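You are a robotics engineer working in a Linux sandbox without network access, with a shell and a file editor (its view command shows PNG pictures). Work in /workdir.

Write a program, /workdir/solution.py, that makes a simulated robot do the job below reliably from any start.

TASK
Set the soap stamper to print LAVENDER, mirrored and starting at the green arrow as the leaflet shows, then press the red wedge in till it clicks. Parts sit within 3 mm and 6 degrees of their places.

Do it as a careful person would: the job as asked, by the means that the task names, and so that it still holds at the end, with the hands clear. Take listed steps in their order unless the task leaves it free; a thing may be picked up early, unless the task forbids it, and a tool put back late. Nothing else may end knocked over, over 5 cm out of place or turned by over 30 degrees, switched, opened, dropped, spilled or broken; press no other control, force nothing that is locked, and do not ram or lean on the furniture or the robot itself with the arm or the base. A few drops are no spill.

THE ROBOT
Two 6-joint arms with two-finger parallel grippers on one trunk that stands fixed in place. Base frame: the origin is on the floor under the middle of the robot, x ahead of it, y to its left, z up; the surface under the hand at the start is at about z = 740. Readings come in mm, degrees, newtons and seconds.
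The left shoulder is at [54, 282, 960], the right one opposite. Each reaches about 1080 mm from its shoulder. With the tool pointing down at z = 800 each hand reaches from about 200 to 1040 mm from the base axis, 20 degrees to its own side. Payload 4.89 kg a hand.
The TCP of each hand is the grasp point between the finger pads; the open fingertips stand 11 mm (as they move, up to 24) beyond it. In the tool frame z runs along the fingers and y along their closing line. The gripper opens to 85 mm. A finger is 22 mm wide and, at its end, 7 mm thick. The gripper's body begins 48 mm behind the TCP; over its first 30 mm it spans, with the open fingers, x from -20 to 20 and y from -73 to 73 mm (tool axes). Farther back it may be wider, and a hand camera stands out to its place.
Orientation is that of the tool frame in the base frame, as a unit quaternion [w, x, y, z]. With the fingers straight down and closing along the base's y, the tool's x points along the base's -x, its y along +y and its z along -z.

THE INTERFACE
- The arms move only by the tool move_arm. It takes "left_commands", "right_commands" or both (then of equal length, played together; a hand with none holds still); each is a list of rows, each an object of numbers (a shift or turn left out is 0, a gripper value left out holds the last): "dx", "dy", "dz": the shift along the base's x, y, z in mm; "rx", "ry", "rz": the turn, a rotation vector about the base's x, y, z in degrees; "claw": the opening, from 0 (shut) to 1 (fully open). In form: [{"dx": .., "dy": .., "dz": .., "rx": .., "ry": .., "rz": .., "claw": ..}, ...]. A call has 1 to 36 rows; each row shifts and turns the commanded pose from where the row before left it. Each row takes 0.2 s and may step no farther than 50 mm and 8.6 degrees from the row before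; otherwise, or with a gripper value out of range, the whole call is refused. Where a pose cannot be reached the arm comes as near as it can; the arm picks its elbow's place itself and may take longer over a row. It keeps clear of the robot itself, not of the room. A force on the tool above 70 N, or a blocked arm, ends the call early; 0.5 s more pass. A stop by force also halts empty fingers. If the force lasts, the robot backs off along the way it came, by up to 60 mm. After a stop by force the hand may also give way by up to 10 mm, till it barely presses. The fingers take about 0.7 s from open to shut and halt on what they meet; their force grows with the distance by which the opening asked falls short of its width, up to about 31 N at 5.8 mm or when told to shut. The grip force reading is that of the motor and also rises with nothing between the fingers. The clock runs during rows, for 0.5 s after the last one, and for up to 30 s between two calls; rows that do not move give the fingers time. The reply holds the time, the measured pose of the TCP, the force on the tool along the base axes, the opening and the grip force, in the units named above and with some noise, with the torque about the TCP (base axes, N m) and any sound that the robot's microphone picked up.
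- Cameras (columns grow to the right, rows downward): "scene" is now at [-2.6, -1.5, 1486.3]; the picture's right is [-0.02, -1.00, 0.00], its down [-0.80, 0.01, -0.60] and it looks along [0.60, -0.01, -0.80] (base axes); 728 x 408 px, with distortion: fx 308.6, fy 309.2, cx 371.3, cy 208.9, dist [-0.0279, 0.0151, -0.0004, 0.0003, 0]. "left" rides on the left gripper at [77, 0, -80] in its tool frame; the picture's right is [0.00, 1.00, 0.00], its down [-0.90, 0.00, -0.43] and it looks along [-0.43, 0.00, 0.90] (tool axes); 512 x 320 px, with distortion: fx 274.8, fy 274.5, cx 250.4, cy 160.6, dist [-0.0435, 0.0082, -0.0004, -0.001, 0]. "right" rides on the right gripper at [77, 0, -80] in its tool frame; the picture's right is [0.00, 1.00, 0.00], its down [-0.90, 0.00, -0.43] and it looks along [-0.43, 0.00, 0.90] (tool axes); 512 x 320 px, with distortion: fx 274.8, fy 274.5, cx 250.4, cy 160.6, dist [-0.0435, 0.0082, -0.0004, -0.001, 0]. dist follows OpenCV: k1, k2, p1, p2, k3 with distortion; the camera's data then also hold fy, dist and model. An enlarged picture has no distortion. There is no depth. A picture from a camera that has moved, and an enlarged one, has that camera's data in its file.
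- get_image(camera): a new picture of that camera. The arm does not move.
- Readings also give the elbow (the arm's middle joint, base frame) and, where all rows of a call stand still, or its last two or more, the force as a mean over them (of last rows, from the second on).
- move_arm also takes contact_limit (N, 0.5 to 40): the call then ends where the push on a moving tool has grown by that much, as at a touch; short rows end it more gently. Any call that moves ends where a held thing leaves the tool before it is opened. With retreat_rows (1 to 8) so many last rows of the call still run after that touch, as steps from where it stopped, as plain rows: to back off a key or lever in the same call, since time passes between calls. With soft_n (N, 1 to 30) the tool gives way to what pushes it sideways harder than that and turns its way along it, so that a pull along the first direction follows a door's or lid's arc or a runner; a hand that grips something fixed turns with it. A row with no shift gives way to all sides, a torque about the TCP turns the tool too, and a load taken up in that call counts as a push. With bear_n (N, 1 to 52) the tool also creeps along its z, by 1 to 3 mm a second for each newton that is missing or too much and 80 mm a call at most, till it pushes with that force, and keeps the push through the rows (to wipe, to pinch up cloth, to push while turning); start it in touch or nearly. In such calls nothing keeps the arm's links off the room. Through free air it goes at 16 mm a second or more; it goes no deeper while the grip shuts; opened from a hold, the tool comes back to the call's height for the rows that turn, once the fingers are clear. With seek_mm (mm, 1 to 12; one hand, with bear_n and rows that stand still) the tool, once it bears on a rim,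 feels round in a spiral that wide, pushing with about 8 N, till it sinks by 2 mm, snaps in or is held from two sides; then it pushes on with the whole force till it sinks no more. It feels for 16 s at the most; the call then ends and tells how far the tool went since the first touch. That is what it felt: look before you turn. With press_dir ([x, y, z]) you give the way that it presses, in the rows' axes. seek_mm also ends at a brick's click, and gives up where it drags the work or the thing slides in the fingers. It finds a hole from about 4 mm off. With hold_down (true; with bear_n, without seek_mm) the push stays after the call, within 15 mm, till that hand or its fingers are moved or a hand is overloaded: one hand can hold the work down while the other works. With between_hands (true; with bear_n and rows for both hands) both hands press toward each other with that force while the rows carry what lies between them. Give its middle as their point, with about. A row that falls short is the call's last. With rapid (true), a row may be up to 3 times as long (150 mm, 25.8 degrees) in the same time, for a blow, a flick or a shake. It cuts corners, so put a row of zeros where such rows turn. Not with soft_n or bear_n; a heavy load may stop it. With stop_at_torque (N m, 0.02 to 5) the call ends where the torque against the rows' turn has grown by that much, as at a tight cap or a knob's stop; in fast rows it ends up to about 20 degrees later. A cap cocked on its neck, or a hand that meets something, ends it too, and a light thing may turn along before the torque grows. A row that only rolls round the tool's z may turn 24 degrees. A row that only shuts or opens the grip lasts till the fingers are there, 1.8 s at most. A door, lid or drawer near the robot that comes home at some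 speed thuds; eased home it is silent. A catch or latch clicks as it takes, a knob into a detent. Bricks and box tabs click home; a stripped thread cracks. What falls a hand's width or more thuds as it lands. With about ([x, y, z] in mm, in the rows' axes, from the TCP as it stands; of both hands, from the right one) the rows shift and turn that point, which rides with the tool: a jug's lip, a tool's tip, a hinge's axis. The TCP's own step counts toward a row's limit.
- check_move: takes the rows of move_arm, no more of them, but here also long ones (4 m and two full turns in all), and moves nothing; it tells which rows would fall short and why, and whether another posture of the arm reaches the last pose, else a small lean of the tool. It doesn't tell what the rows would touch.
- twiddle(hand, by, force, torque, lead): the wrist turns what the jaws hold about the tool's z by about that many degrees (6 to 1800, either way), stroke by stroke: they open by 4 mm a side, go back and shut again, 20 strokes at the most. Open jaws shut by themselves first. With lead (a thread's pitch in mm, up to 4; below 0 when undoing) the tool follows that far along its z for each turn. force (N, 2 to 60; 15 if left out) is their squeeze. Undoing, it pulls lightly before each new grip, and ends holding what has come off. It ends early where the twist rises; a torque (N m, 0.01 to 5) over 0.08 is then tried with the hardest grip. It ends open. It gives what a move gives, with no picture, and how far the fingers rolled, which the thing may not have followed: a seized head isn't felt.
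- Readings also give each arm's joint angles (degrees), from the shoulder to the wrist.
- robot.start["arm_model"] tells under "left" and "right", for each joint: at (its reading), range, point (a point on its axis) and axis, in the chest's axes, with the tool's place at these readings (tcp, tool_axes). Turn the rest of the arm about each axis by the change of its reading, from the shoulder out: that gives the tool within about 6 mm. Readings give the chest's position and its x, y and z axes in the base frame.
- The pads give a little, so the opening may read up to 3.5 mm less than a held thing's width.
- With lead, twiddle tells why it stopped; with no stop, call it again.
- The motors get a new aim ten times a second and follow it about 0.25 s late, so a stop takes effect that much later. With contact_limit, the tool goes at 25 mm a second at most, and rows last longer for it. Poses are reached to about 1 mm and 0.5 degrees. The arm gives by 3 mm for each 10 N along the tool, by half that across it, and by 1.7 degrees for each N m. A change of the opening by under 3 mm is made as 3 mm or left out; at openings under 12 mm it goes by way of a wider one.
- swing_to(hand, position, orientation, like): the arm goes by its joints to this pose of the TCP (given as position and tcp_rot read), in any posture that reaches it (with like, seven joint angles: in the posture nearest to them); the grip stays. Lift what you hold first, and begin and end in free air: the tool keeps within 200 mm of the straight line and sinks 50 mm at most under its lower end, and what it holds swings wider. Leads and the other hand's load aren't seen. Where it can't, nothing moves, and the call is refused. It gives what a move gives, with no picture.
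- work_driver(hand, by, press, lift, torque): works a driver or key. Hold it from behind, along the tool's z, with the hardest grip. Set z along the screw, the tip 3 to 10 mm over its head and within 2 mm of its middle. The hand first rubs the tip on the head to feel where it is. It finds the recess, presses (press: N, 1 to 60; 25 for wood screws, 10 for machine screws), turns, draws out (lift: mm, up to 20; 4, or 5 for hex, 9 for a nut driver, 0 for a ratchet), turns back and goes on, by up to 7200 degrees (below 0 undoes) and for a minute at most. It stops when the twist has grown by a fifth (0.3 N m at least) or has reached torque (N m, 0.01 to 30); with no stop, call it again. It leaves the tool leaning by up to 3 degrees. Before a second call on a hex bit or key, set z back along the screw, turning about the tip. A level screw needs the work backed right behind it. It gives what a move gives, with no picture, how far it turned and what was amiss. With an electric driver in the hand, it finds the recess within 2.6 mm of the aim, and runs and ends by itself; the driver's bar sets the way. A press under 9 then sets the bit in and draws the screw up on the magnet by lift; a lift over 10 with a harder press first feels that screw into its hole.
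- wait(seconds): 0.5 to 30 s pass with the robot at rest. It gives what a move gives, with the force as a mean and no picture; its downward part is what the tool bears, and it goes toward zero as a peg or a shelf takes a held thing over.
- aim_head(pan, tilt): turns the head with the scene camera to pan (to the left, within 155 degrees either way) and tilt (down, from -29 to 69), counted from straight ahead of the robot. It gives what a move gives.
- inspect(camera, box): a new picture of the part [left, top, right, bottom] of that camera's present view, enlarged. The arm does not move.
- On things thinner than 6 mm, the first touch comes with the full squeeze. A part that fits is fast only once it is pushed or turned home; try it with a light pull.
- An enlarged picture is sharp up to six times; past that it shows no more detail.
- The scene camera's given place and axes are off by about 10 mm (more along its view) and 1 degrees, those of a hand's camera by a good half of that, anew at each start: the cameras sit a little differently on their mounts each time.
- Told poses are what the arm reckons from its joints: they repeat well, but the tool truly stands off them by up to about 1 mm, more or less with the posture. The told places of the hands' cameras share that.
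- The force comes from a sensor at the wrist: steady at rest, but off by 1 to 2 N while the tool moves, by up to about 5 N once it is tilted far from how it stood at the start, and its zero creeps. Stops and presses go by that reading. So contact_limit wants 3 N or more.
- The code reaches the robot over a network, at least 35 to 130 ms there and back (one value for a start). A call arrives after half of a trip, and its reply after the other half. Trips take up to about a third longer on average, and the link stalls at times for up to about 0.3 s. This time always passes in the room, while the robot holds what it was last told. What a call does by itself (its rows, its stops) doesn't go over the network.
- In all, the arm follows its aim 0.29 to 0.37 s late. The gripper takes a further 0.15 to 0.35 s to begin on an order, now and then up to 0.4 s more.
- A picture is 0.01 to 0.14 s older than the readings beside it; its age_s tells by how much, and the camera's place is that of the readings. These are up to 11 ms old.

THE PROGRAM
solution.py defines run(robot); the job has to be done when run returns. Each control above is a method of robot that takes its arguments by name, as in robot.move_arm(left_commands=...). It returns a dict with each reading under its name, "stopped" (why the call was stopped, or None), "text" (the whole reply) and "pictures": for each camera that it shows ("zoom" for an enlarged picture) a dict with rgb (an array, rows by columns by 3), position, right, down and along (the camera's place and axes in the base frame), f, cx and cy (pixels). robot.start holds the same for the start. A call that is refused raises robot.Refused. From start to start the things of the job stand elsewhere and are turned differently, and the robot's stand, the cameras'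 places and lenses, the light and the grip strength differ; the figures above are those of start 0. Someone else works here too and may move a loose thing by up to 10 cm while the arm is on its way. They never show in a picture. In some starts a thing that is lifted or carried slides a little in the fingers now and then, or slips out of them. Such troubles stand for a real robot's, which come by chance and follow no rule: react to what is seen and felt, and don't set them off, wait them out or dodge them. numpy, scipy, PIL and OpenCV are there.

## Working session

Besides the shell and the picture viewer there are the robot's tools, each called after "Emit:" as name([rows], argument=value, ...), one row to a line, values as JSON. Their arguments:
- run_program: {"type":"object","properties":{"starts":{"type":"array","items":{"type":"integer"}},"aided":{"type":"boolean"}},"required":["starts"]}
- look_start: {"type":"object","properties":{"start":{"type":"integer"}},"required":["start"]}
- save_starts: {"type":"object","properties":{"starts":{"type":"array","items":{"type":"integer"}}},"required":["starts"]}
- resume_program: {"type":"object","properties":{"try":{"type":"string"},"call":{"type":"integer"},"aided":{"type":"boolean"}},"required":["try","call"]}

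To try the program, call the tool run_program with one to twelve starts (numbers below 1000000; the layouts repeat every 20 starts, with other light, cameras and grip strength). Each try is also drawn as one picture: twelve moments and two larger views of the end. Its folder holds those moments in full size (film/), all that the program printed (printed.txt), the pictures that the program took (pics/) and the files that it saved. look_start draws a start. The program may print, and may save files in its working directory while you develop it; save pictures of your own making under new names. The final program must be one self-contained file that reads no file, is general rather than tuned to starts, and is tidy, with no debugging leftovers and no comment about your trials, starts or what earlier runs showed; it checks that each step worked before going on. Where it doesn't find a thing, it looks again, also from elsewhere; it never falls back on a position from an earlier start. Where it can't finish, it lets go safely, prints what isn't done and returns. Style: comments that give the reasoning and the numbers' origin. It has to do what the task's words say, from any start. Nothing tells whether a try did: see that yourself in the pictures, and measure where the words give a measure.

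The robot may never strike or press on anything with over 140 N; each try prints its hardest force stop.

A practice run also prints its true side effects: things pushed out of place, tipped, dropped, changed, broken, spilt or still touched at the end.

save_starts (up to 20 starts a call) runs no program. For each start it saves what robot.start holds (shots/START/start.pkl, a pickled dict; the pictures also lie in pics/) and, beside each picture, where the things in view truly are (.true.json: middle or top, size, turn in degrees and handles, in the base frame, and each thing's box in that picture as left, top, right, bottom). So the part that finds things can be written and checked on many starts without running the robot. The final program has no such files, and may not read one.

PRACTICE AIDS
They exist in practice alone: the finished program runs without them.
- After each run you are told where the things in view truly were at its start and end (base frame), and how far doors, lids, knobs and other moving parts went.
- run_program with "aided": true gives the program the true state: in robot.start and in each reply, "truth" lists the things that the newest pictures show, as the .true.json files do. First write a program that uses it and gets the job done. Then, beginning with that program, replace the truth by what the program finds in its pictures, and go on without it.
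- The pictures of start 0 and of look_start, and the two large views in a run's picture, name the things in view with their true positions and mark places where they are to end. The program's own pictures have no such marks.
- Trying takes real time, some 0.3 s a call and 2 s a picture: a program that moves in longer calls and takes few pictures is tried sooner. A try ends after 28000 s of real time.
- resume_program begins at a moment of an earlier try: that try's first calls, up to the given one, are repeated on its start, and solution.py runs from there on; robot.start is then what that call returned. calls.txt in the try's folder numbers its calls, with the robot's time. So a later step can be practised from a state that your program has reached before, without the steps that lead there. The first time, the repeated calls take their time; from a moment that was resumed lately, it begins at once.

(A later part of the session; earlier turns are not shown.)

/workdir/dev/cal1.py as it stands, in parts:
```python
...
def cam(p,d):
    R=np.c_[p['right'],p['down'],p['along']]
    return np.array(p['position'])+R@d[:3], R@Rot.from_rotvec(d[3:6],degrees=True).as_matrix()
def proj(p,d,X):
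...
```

View /workdir/runs/007_start0/film.png

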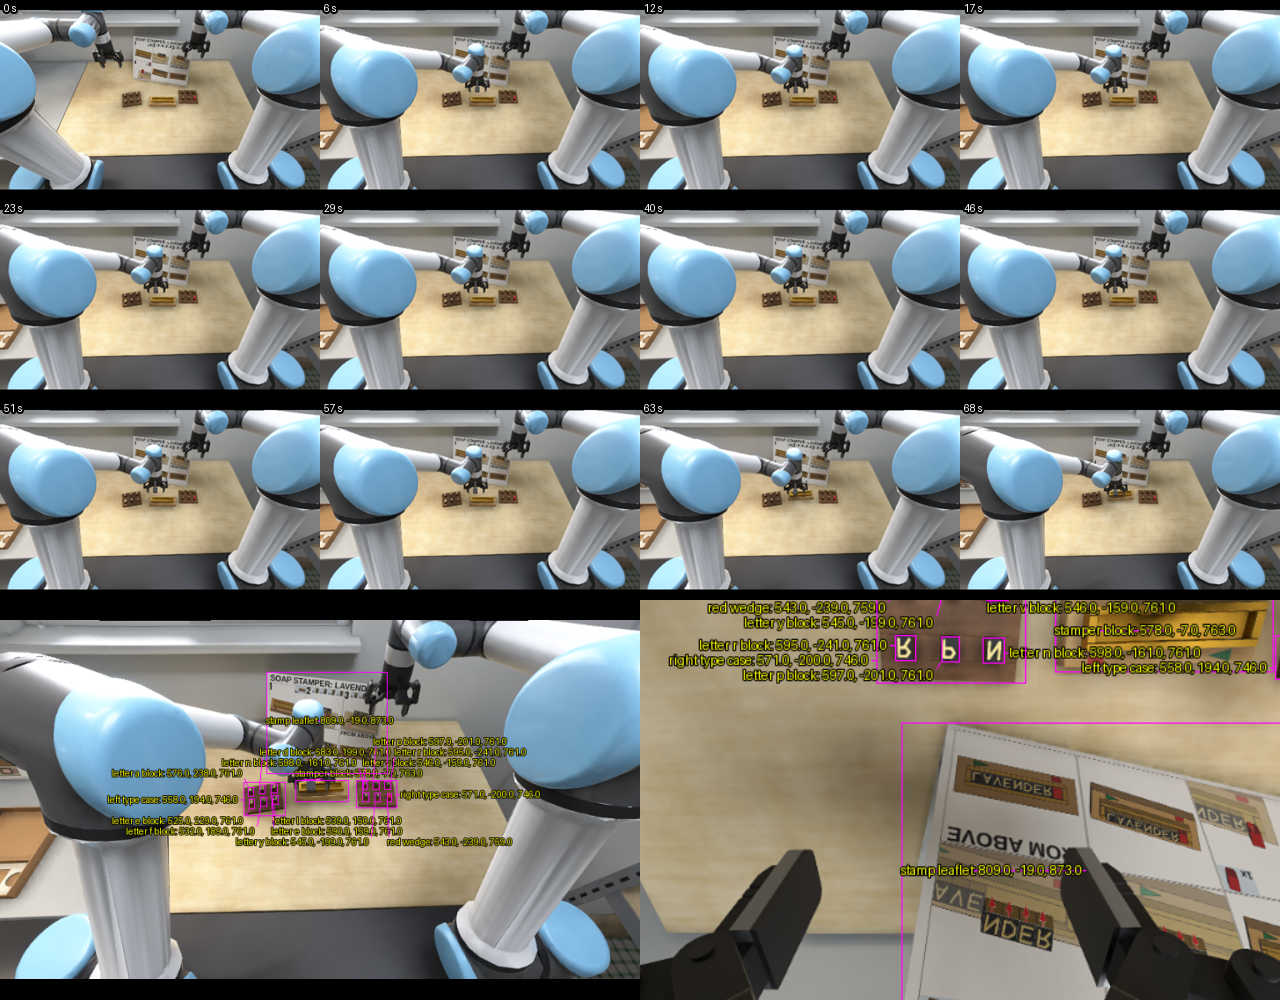

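```bash
cd /workdir; cat > dev/vis.py <<'EOF'
import cv2
import numpy as np
from scipy.optimize import least_squares
from scipy.spatial.transform import Rotation

X, Y = 4.6, 6.9
STROKES = {
    "A": [[(-X, -Y), (0, Y), (X, -Y)], [(-3.2, -2.76), (3.2, -2.76)]],
    "D": [[(X, Y), (-0.45, Y), (-X, 3.1), (-X, -3.1), (-0.45, -Y), (X, -Y), (X, Y)]],
    "E": [[(-X, Y), (X, Y), (X, -Y), (-X, -Y)], [(X, 0), (-2.76, 0)]],
    "F": [[(-X, Y), (X, Y), (X, -Y)], [(X, 0), (-2.76, 0)]],
    "L": [[(X, Y), (X, -Y), (-X, -Y)]],
    "N": [[(X, -Y), (X, Y), (-X, -Y), (-X, Y)]],
    "P": [[(X, -Y), (X, Y), (-1.85, Y), (-X, 3.1), (-1.85, -0.7), (X, -0.7)]],
    "R": [[(X, -Y), (X, Y), (-1.85, Y), (-X, 3.45), (-1.85, 0), (X, 0)], [(0, 0), (-X, -Y)]],
    "V": [[(-X, Y), (0, -Y), (X, Y)]],
    "Y": [[(-X, Y), (0, -0.7), (X, Y)], [(0, -0.7), (0, -Y)]],
}
STROKE_RADIUS = 1.2
GLYPH_Z = 26.4

def frame(x=0.0, y=0.0, z=0.0, yaw=0.0):
    return twist([x, y, z, 0, 0, yaw])

def twist(v):
    pose = np.eye(4)
    pose[:3, :3] = Rotation.from_rotvec(v[3:6], degrees=True).as_matrix()
    pose[:3, 3] = v[:3]
    return pose

def apply(pose, points):
    return np.asarray(points, float) @ pose[:3, :3].T + pose[:3, 3]

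def yaw_of(pose):
    return np.degrees(np.arctan2(pose[1, 0], pose[0, 0]))

inv = np.linalg.inv

class Picture:
    def __init__(self, data, fix=np.eye(4)):
        self.rgb = cv2.GaussianBlur(np.asarray(data["rgb"], np.float32), (0, 0), 0.7)
        self.told = np.eye(4)
        self.told[:3] = np.c_[data["right"], data["down"], data["along"], data["position"]]
        self.pose = self.told @ fix
        self.f = np.array([data["f"], data.get("fy", data["f"])])
        self.centre = np.array([data["cx"], data["cy"]])
        self.dist = data.get("dist", (0, 0))[:2]

    def project(self, points):
        p = (np.asarray(points, float) - self.pose[:3, 3]) @ self.pose[:3, :3]
        u = p[..., :2] / np.maximum(p[..., 2:], 1.0)
        r2 = np.minimum((u ** 2).sum(-1, keepdims=True), 2.5)
        return u * (1 + self.dist[0] * r2 + self.dist[1] * r2 ** 2) * self.f + self.centre

    def colours(self, points):
        u = self.project(points).astype(np.float32)
        flat = u.reshape(-1, u.shape[-2], 2)
        out = cv2.remap(self.rgb, flat, None, cv2.INTER_LINEAR, borderValue=(np.nan,) * 3)
        return out.reshape(u.shape[:-1] + (3,))

def grid(half_x, half_y, step, z=0.0):
    x, y = np.meshgrid(np.arange(-half_x, half_x + 1e-6, step), np.arange(-half_y, half_y + 1e-6, step))
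    return np.dstack([x, y, np.full_like(x, z)])

def stroke_distance(letter, points):
    best = np.full(points.shape[:-1], np.inf)
    for line in STROKES[letter]:
        for a, b in zip(np.array(line[:-1]), np.array(line[1:])):
            t = np.clip((points[..., :2] - a) @ (b - a) / ((b - a) @ (b - a)), 0, 1)
            best = np.minimum(best, np.linalg.norm(points[..., :2] - a - t[..., None] * (b - a), axis=-1))
    return best

class Edges:
    def __init__(self, points, normals, tint):
        self.points, self.normals, self.tint = np.array(points), np.array(normals), tint

def line_edges(lines, z, tint, step=1.0, trim=1.0):
    points, normals = [], []
    for a, b in lines:
        a, b = np.array(a, float), np.array(b, float)
        length = np.linalg.norm(b - a)
        t = (b - a) / length
        for s in np.linspace(trim, length - trim, max(2, int(length / step))):
            points.append([*(a + s * t), z])
            normals.append([t[1], -t[0], 0])
    return Edges(points, normals, tint)

def ring(corners):
    return list(zip(corners, corners[1:] + corners[:1]))

def rectangle(hx, hy, x=0.0, y=0.0):
    return ring([(x - hx, y - hy), (x + hx, y - hy), (x + hx, y + hy), (x - hx, y + hy)])

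def glyph_edges(letter):
    lines = [pair for line in STROKES[letter] for a, b in zip(line, line[1:]) for pair in ((a, b), (b, a))]
    sides = line_edges(lines, GLYPH_Z, None, step=0.6, trim=0.0)
    ends = np.array([(*p, GLYPH_Z) for p in {p for line in STROKES[letter] for p in line}])
    angle = np.radians(np.arange(0, 360, 30))
    round_ = np.c_[np.cos(angle), np.sin(angle), 0 * angle]
    normals = np.r_[sides.normals, np.tile(round_, (len(ends), 1))]
    points = np.r_[sides.points, np.repeat(ends, len(angle), 0)] + STROKE_RADIUS * normals
    free = stroke_distance(letter, points + 0.7 * normals) > STROKE_RADIUS + 0.68
    return Edges(points[free], normals[free], (0, 1, 0))

def find_edges(picture, edges, pose, reach):
    offsets = np.linspace(-reach - 0.3, reach + 0.3, 41)
    line = apply(pose, edges.points[:, None] + offsets[:, None] * edges.normals[:, None])
    colours = picture.colours(line)
    k = max(1, round(0.2 / (offsets[1] - offsets[0])))
    step = colours[:, :-2 * k] - colours[:, 2 * k:]
    step = np.linalg.norm(step, axis=2) if edges.tint is None else step @ np.array(edges.tint, np.float32)
    seen = np.isfinite(step).all(1)
    step = np.nan_to_num(step)
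    mid = offsets[k:-k]
    rows = np.arange(len(step))
    i = np.clip((step * (1 - 0.4 * (mid / reach) ** 2).clip(0.1)).argmax(1), 0, len(mid) - 1)
    peak = step[rows, i]
    near = np.abs(mid - mid[i][:, None]) < 0.6
    w = np.maximum(step - 0.6 * peak[:, None], 0) * near + 1e-9
    shift = (w * mid).sum(1) / w.sum(1)
    return shift, peak, seen

def fit_edges(pictures, groups, pose, slack, reaches=(2.0, 1.0, 0.6), extra=None):
    slack = np.array(slack, float)
    free = np.flatnonzero(slack)
    v = np.zeros(6)
    for reach in reaches:
        marks = []
        for picture in pictures:
            for edges in groups:
                now = pose @ twist(v)
                shift, peak, seen = find_edges(picture, edges, now, reach)
                good = seen & (peak > 3)
                if not good.any(): continue
                good &= peak > 0.25 * np.percentile(peak[good], 70)
                p, n = edges.points[good], edges.normals[good]
                at = p + shift[good, None] * n
                u = picture.project(apply(now, at))
                t = picture.project(apply(now, at + 0.1 * np.cross(n, [0, 0, 1]))) - u
                across = np.c_[-t[:, 1], t[:, 0]]
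                across /= (across * (picture.project(apply(now, at + 0.1 * n)) - u)).sum(1)[:, None] * 10
                marks.append((picture, p, u, across))
        def residual(x):
            v[free] = x
            now = pose @ twist(v)
            return np.concatenate([((pic.project(apply(now, p)) - u) * a).sum(1) for pic, p, u, a in marks] + [0.1 * x / slack[free]])
        s = least_squares(residual, v[free].copy(), loss="cauchy", f_scale=0.2 * reach, max_nfev=15)
        v[free] = s.x
    return pose @ twist(v), s.fun[:-len(free)]
EOF
cat > dev/t1.py <<'EOF'
import sys;sys.path.insert(0,'dev')
from vis import *
import pickle,json,time
np.set_printoptions(suppress=True,precision=2,linewidth=160)
L4=pickle.load(open('runs/004_start0/log.pkl','rb'));L5=pickle.load(open('runs/005_start0/log.pkl','rb'))
fix=twist(np.load('dev/dL.npy'))
T=[t for t in json.load(open('shots/0/pics/000_scene.true.json'))['things'] if 'letter' in t['name'] or 'wedge' in t['name']]
ims=[]
for t,(tag,r) in zip(T,L5):
    if 'wedge' in t['name']:continue
    l=t['name'].split()[1].upper()
    p=Picture(r['pictures']['zoom'],fix)
    if l=='R': p=Picture(L4[19][1]['pictures']['zoom'],twist([4.768,5.821,-2.243,-0.533,0.064,0.466]))
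    e=glyph_edges(l);t0=time.time()
    pose,res=fit_edges([p],[e],frame(*t['centre'][:2],748,t['yaw']),[3,3,0,0,0,5],(2.5,1,.6))
    print(l,pose[:3,3],yaw_of(pose).round(2),len(res),len(e.points),res.mean().round(3),res.std().round(3),round(time.time()-t0,2))
    im=np.nan_to_num(p.colours(apply(pose,grid(9,11,.05,GLYPH_Z))))[::-1,:,::-1].astype(np.uint8).copy()
    for q in e.points: cv2.circle(im,(int(round((q[0]+9)*20)),int(round((11-q[1])*20))),1,(0,0,255),-1)
    ims.append(im)
ims.append(ims[0]*0)
cv2.imwrite('pics/m1.png',np.vstack([np.hstack(ims[:4]),np.hstack(ims[4:8]),np.hstack(ims[8:])]))
EOF
python3 dev/t1.py
```

```text
L [538.94 151.67 748.  ] -80.16 88 88 -0.011 0.01 0.01
A [576.07 239.39 748.  ] -80.17 89 89 -0.005 0.014 0.01
V [ 545.51 -157.52  748.  ] -92.16 95 95 -0.01 0.01 0.01
E [524.73 230.21 748.  ] -80.17 137 137 -0.013 0.014 0.01
N [ 597.64 -159.18  748.  ] -92.18 132 132 -0.013 0.012 0.01
D [582.88 199.96 748.  ] -80.16 124 124 -0.018 0.015 0.01
E [589.94 160.47 748.  ] -80.19 137 137 -0.011 0.011 0.01
R [ 594.78 -239.65  748.  ] -92.07 123 123 -0.067 0.088 0.01
F [531.81 190.9  748.  ] -80.17 109 109 -0.015 0.01 0.01
P [ 596.42 -199.19  748.  ] -92.16 105 105 -0.017 0.016 0.01
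Y [ 544.23 -197.32  748.  ] -92.18 83 83 0.01 0.059 0.01
```

View /workdir/pics/m1.png

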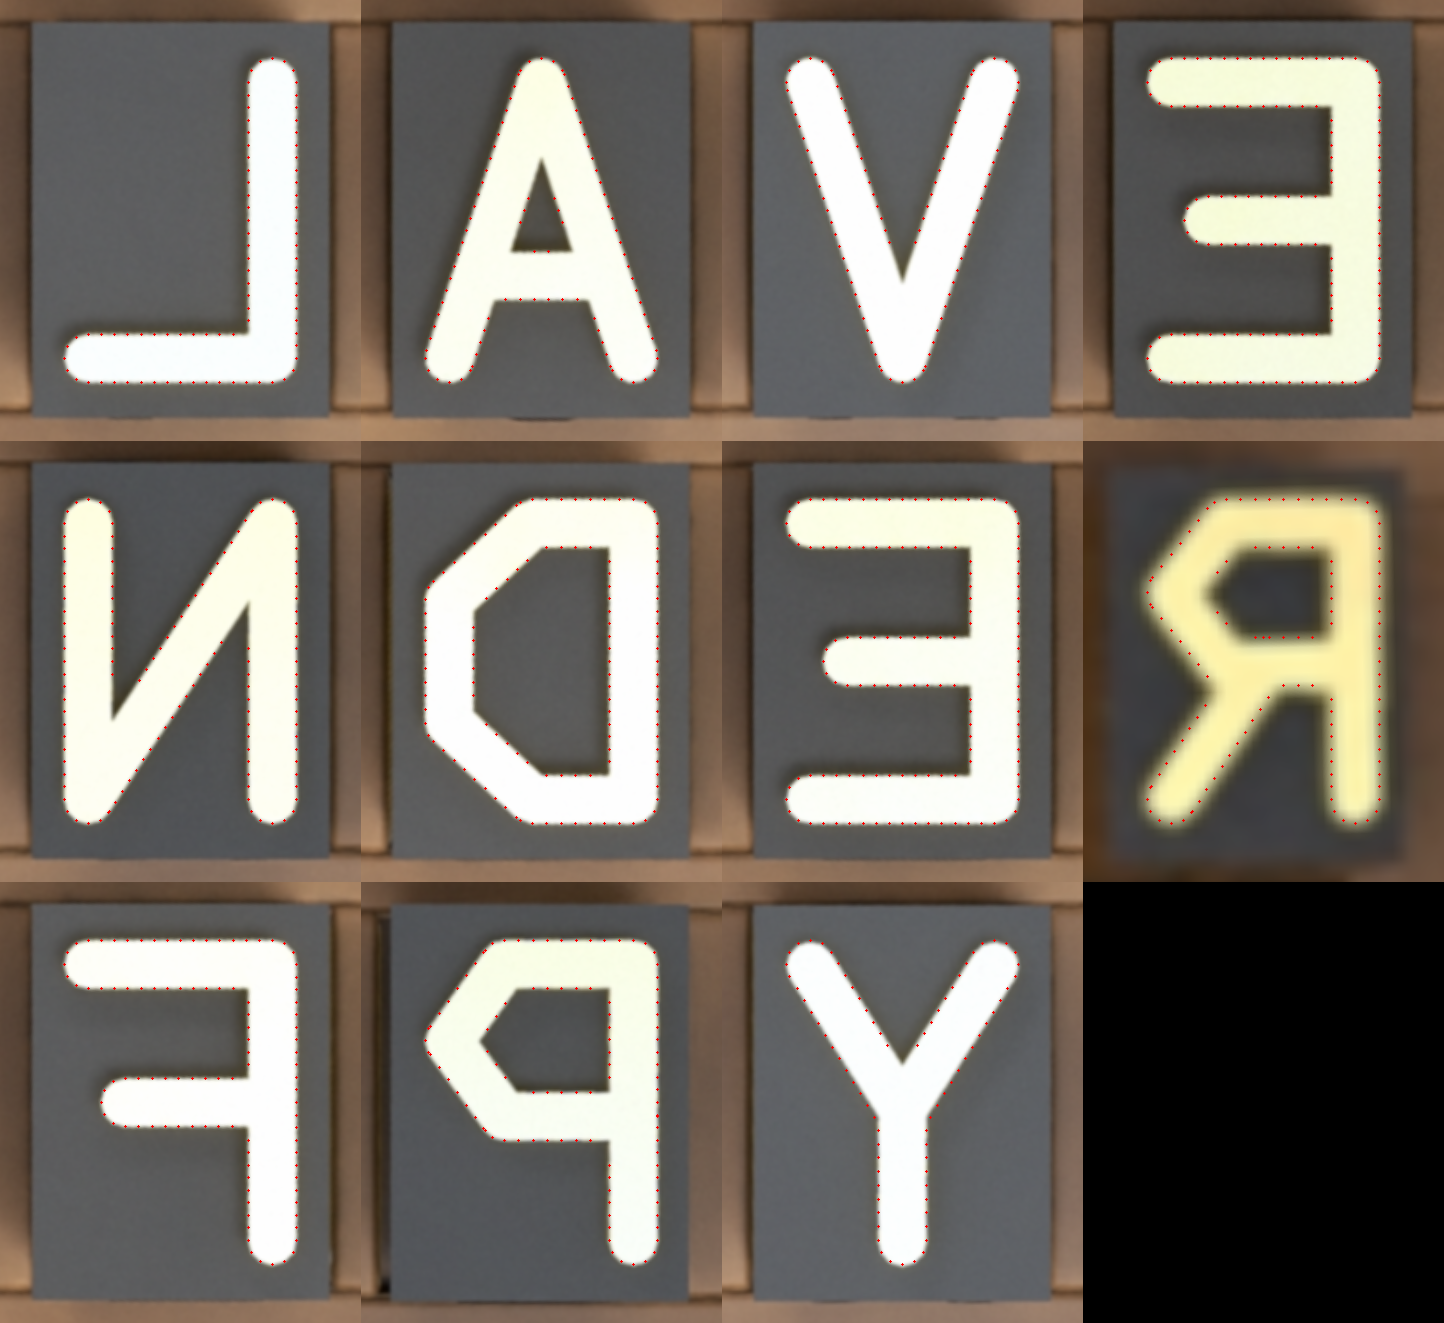

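```bash
cd /workdir; cat > dev/t2.py <<'EOF'
import sys;sys.path.insert(0,'dev')
from vis import *
import vis,pickle,json,time
np.set_printoptions(suppress=True,precision=2,linewidth=160)
L4=pickle.load(open('runs/004_start0/log.pkl','rb'));L5=pickle.load(open('runs/005_start0/log.pkl','rb'))
fix=twist(np.load('dev/dL.npy'));fixR=twist([4.768,5.821,-2.243,-0.533,0.064,0.466])
ps=[Picture(L4[i][1]['pictures']['zoom'],fixR) for i in range(18,23)]
for a in (0,-.23,-.46,-.7,-.92):
  for b in (0,-0.35):
    STROKES['R']=[[(X, -Y), (X, Y), (-1.85, Y), (-X, (Y+b)/2), (-1.85, b), (X, b)], [(a, b), (-X, -Y)]]
    print('R',a,b,[fit_edges([p],[glyph_edges('R')],frame(594.8,-239.6,748,-92),[3,3,0,0,0,5])[1].std().round(3) for p in ps])
p=Picture(L5[11][1]['pictures']['zoom'],fix)
for a in (0,-.35,-.7,-1,-1.38):
    STROKES['Y']=[[(-X, Y), (0, a), (X, Y)], [(0, a), (0, -Y)]]
    print('Y',a,fit_edges([p],[glyph_edges('Y')],frame(544,-197.3,748,-92),[3,3,0,0,0,5])[1].std())
ps=[Picture(L4[i][1]['pictures']['zoom'],fix) for i in range(8,18)]
def dims(ps,lines,z,tint,pose,slack,name):
    e=line_edges(lines,z,tint)
    pose,res=fit_edges(ps,[e],pose,slack,(2.5,1.5,1,.6))
    o=[]
    for l in lines:
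        e=line_edges([l],z,tint);s=[]
        for p in ps:
            sh,pk,seen=find_edges(p,e,pose,1.0);g=seen&(pk>10)
            s.append(np.median(sh[g]) if g.sum()>3 else np.nan)
        print('   ',l,np.array(s),np.nanmedian(s).round(2))
    print(name,pose[:3,3],yaw_of(pose).round(2),res.std().round(3))
    return pose
S=dims(ps,rectangle(75.9,17.4),0,(.5,.5,-1),frame(524.3,-18,786,88),[3,3,3,0,0,3],'rim')
r=dims(ps,rectangle(7,4.5,-61,-24.5),0,(1,-1,0),S@frame(z=-15),[3,3,5,0,0,0],'red');print((inv(S)@r)[:3,3])
r=dims(ps,ring([(44,-24.5),(66,-30),(66,-19)]),0,(-1,.7,0),S@frame(z=-15),[3,3,5,0,0,0],'green');print((inv(S)@r)[:3,3])
ps=[Picture(L5[i][1]['pictures']['zoom'],fix) for i in (8,12,13)]
dims(ps,rectangle(7,10),0,None,frame(543,-237.5,771,-92),[3,3,3,0,0,3],'wedge')
ps=[Picture(L5[i][1]['pictures']['zoom'],fix) for i in (2,14)]
pose,res=fit_edges(ps,[glyph_edges('V')],frame(545.5,-157.5,748,-92),[3,3,3,0,0,5]);print(pose[:3,3]+[0,0,GLYPH_Z])
dims(ps,rectangle(7.5,10),0,(-1,0,1),pose@frame(z=25),[3,3,3,0,0,3],'body')
EOF
python3 dev/t2.py 2>&1 | grep -v Warn
```

```text
R 0 0 [np.float64(0.086), np.float64(0.088), np.float64(0.079), np.float64(0.083), np.float64(0.083)]
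R 0 -0.35 [np.float64(0.066), np.float64(0.048), np.float64(0.041), np.float64(0.051), np.float64(0.045)]
R -0.23 0 [np.float64(0.097), np.float64(0.101), np.float64(0.09), np.float64(0.093), np.float64(0.098)]
R -0.23 -0.35 [np.float64(0.072), np.float64(0.058), np.float64(0.05), np.float64(0.055), np.float64(0.056)]
R -0.46 0 [np.float64(0.113), np.float64(0.119), np.float64(0.108), np.float64(0.112), np.float64(0.116)]
R -0.46 -0.35 [np.float64(0.087), np.float64(0.074), np.float64(0.069), np.float64(0.073), np.float64(0.079)]
R -0.7 0 [np.float64(0.133), np.float64(0.14), np.float64(0.131), np.float64(0.135), np.float64(0.139)]
R -0.7 -0.35 [np.float64(0.105), np.float64(0.101), np.float64(0.095), np.float64(0.096), np.float64(0.104)]
R -0.92 0 [np.float64(0.154), np.float64(0.162), np.float64(0.155), np.float64(0.156), np.float64(0.163)]
R -0.92 -0.35 [np.float64(0.133), np.float64(0.134), np.float64(0.124), np.float64(0.124), np.float64(0.137)]
Y 0 0.03973820359545601
Y -0.35 0.013698688863005954
Y -0.7 0.05911789266574628
Y -1 0.10150545646444263
Y -1.38 0.15131063856007007
    ((-75.9, -17.4), (75.9, -17.4)) [ 0.02  0.04  0.08 -0.31 -0.01 -0.14 -0.17 -0.08 -0.05 -0.08] -0.06
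    ((75.9, -17.4), (75.9, 17.4)) [-0.17 -0.12   nan -0.11   nan   nan -0.17   nan   nan  0.11] -0.12
    ((75.9, 17.4), (-75.9, 17.4)) [-0.02 -0.04 -0.13  0.12 -0.19 -0.06 -0.01 -0.11 -0.04 -0.19] -0.05
    ((-75.9, 17.4), (-75.9, -17.4)) [-0.49 -0.34   nan   nan   nan -0.03 -0.63   nan -0.81   nan] -0.49
rim [524.32 -18.21 786.63] 87.71 0.155
    ((-68, -29.0), (-54, -29.0)) [-0.07  0.1  -0.02   nan  0.06 -0.21 -0.15   nan -0.01   nan] -0.02
    ((-54, -29.0), (-54, -20.0)) [  nan -0.17 -0.01 -0.05  0.   -0.14  0.11  0.02  0.27   nan] -0.01
    ((-54, -20.0), (-68, -20.0)) [  nan -0.16 -0.78  0.28 -0.16 -0.82  0.03  0.08 -0.01   nan] -0.09
    ((-68, -20.0), (-68, -29.0)) [  nan  0.18   nan   nan -0.06  0.05 -0.2    nan -0.24   nan] -0.06
red [524.86 -17.61 771.4 ] 87.71 0.187
[  0.62  -0.52 -15.23]
    ((44, -24.5), (66, -30)) [-0.14  0.    0.08 -0.14  0.06 -0.06 -0.02 -0.15   nan -0.09] -0.06
    ((66, -30), (66, -19)) [-0.18 -0.06  0.01 -0.08   nan -0.14 -0.   -0.04   nan  0.24] -0.05
    ((66, -19), (44, -24.5)) [  nan -0.14 -0.19  0.05 -0.21  0.03 -0.1   0.01   nan -0.1 ] -0.1
green [524.64 -18.47 771.54] 87.71 0.14
[ -0.25  -0.33 -15.1 ]
    ((-7.0, -10.0), (7.0, -10.0)) [-0.33  0.13 -0.39] -0.33
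    ((7.0, -10.0), (7.0, 10.0)) [-0.14 -0.08  0.44] -0.08
    ((7.0, 10.0), (-7.0, 10.0)) [-0.04 -0.35  0.1 ] -0.04
    ((-7.0, 10.0), (-7.0, -10.0)) [-0.11 -0.01 -0.01] -0.01
wedge [ 542.69 -237.32  772.83] -92.29 0.218
[ 545.55 -157.54  775.45]
    ((-7.5, -10.0), (7.5, -10.0)) [-0.    0.27] 0.13
    ((7.5, -10.0), (7.5, 10.0)) [-0.03  0.03] 0.0
    ((7.5, 10.0), (-7.5, 10.0)) [0.01 0.04] 0.03
    ((-7.5, 10.0), (-7.5, -10.0)) [ 0.03 -0.03] 0.0
body [ 545.55 -157.54  773.42] -92.23 0.088
```

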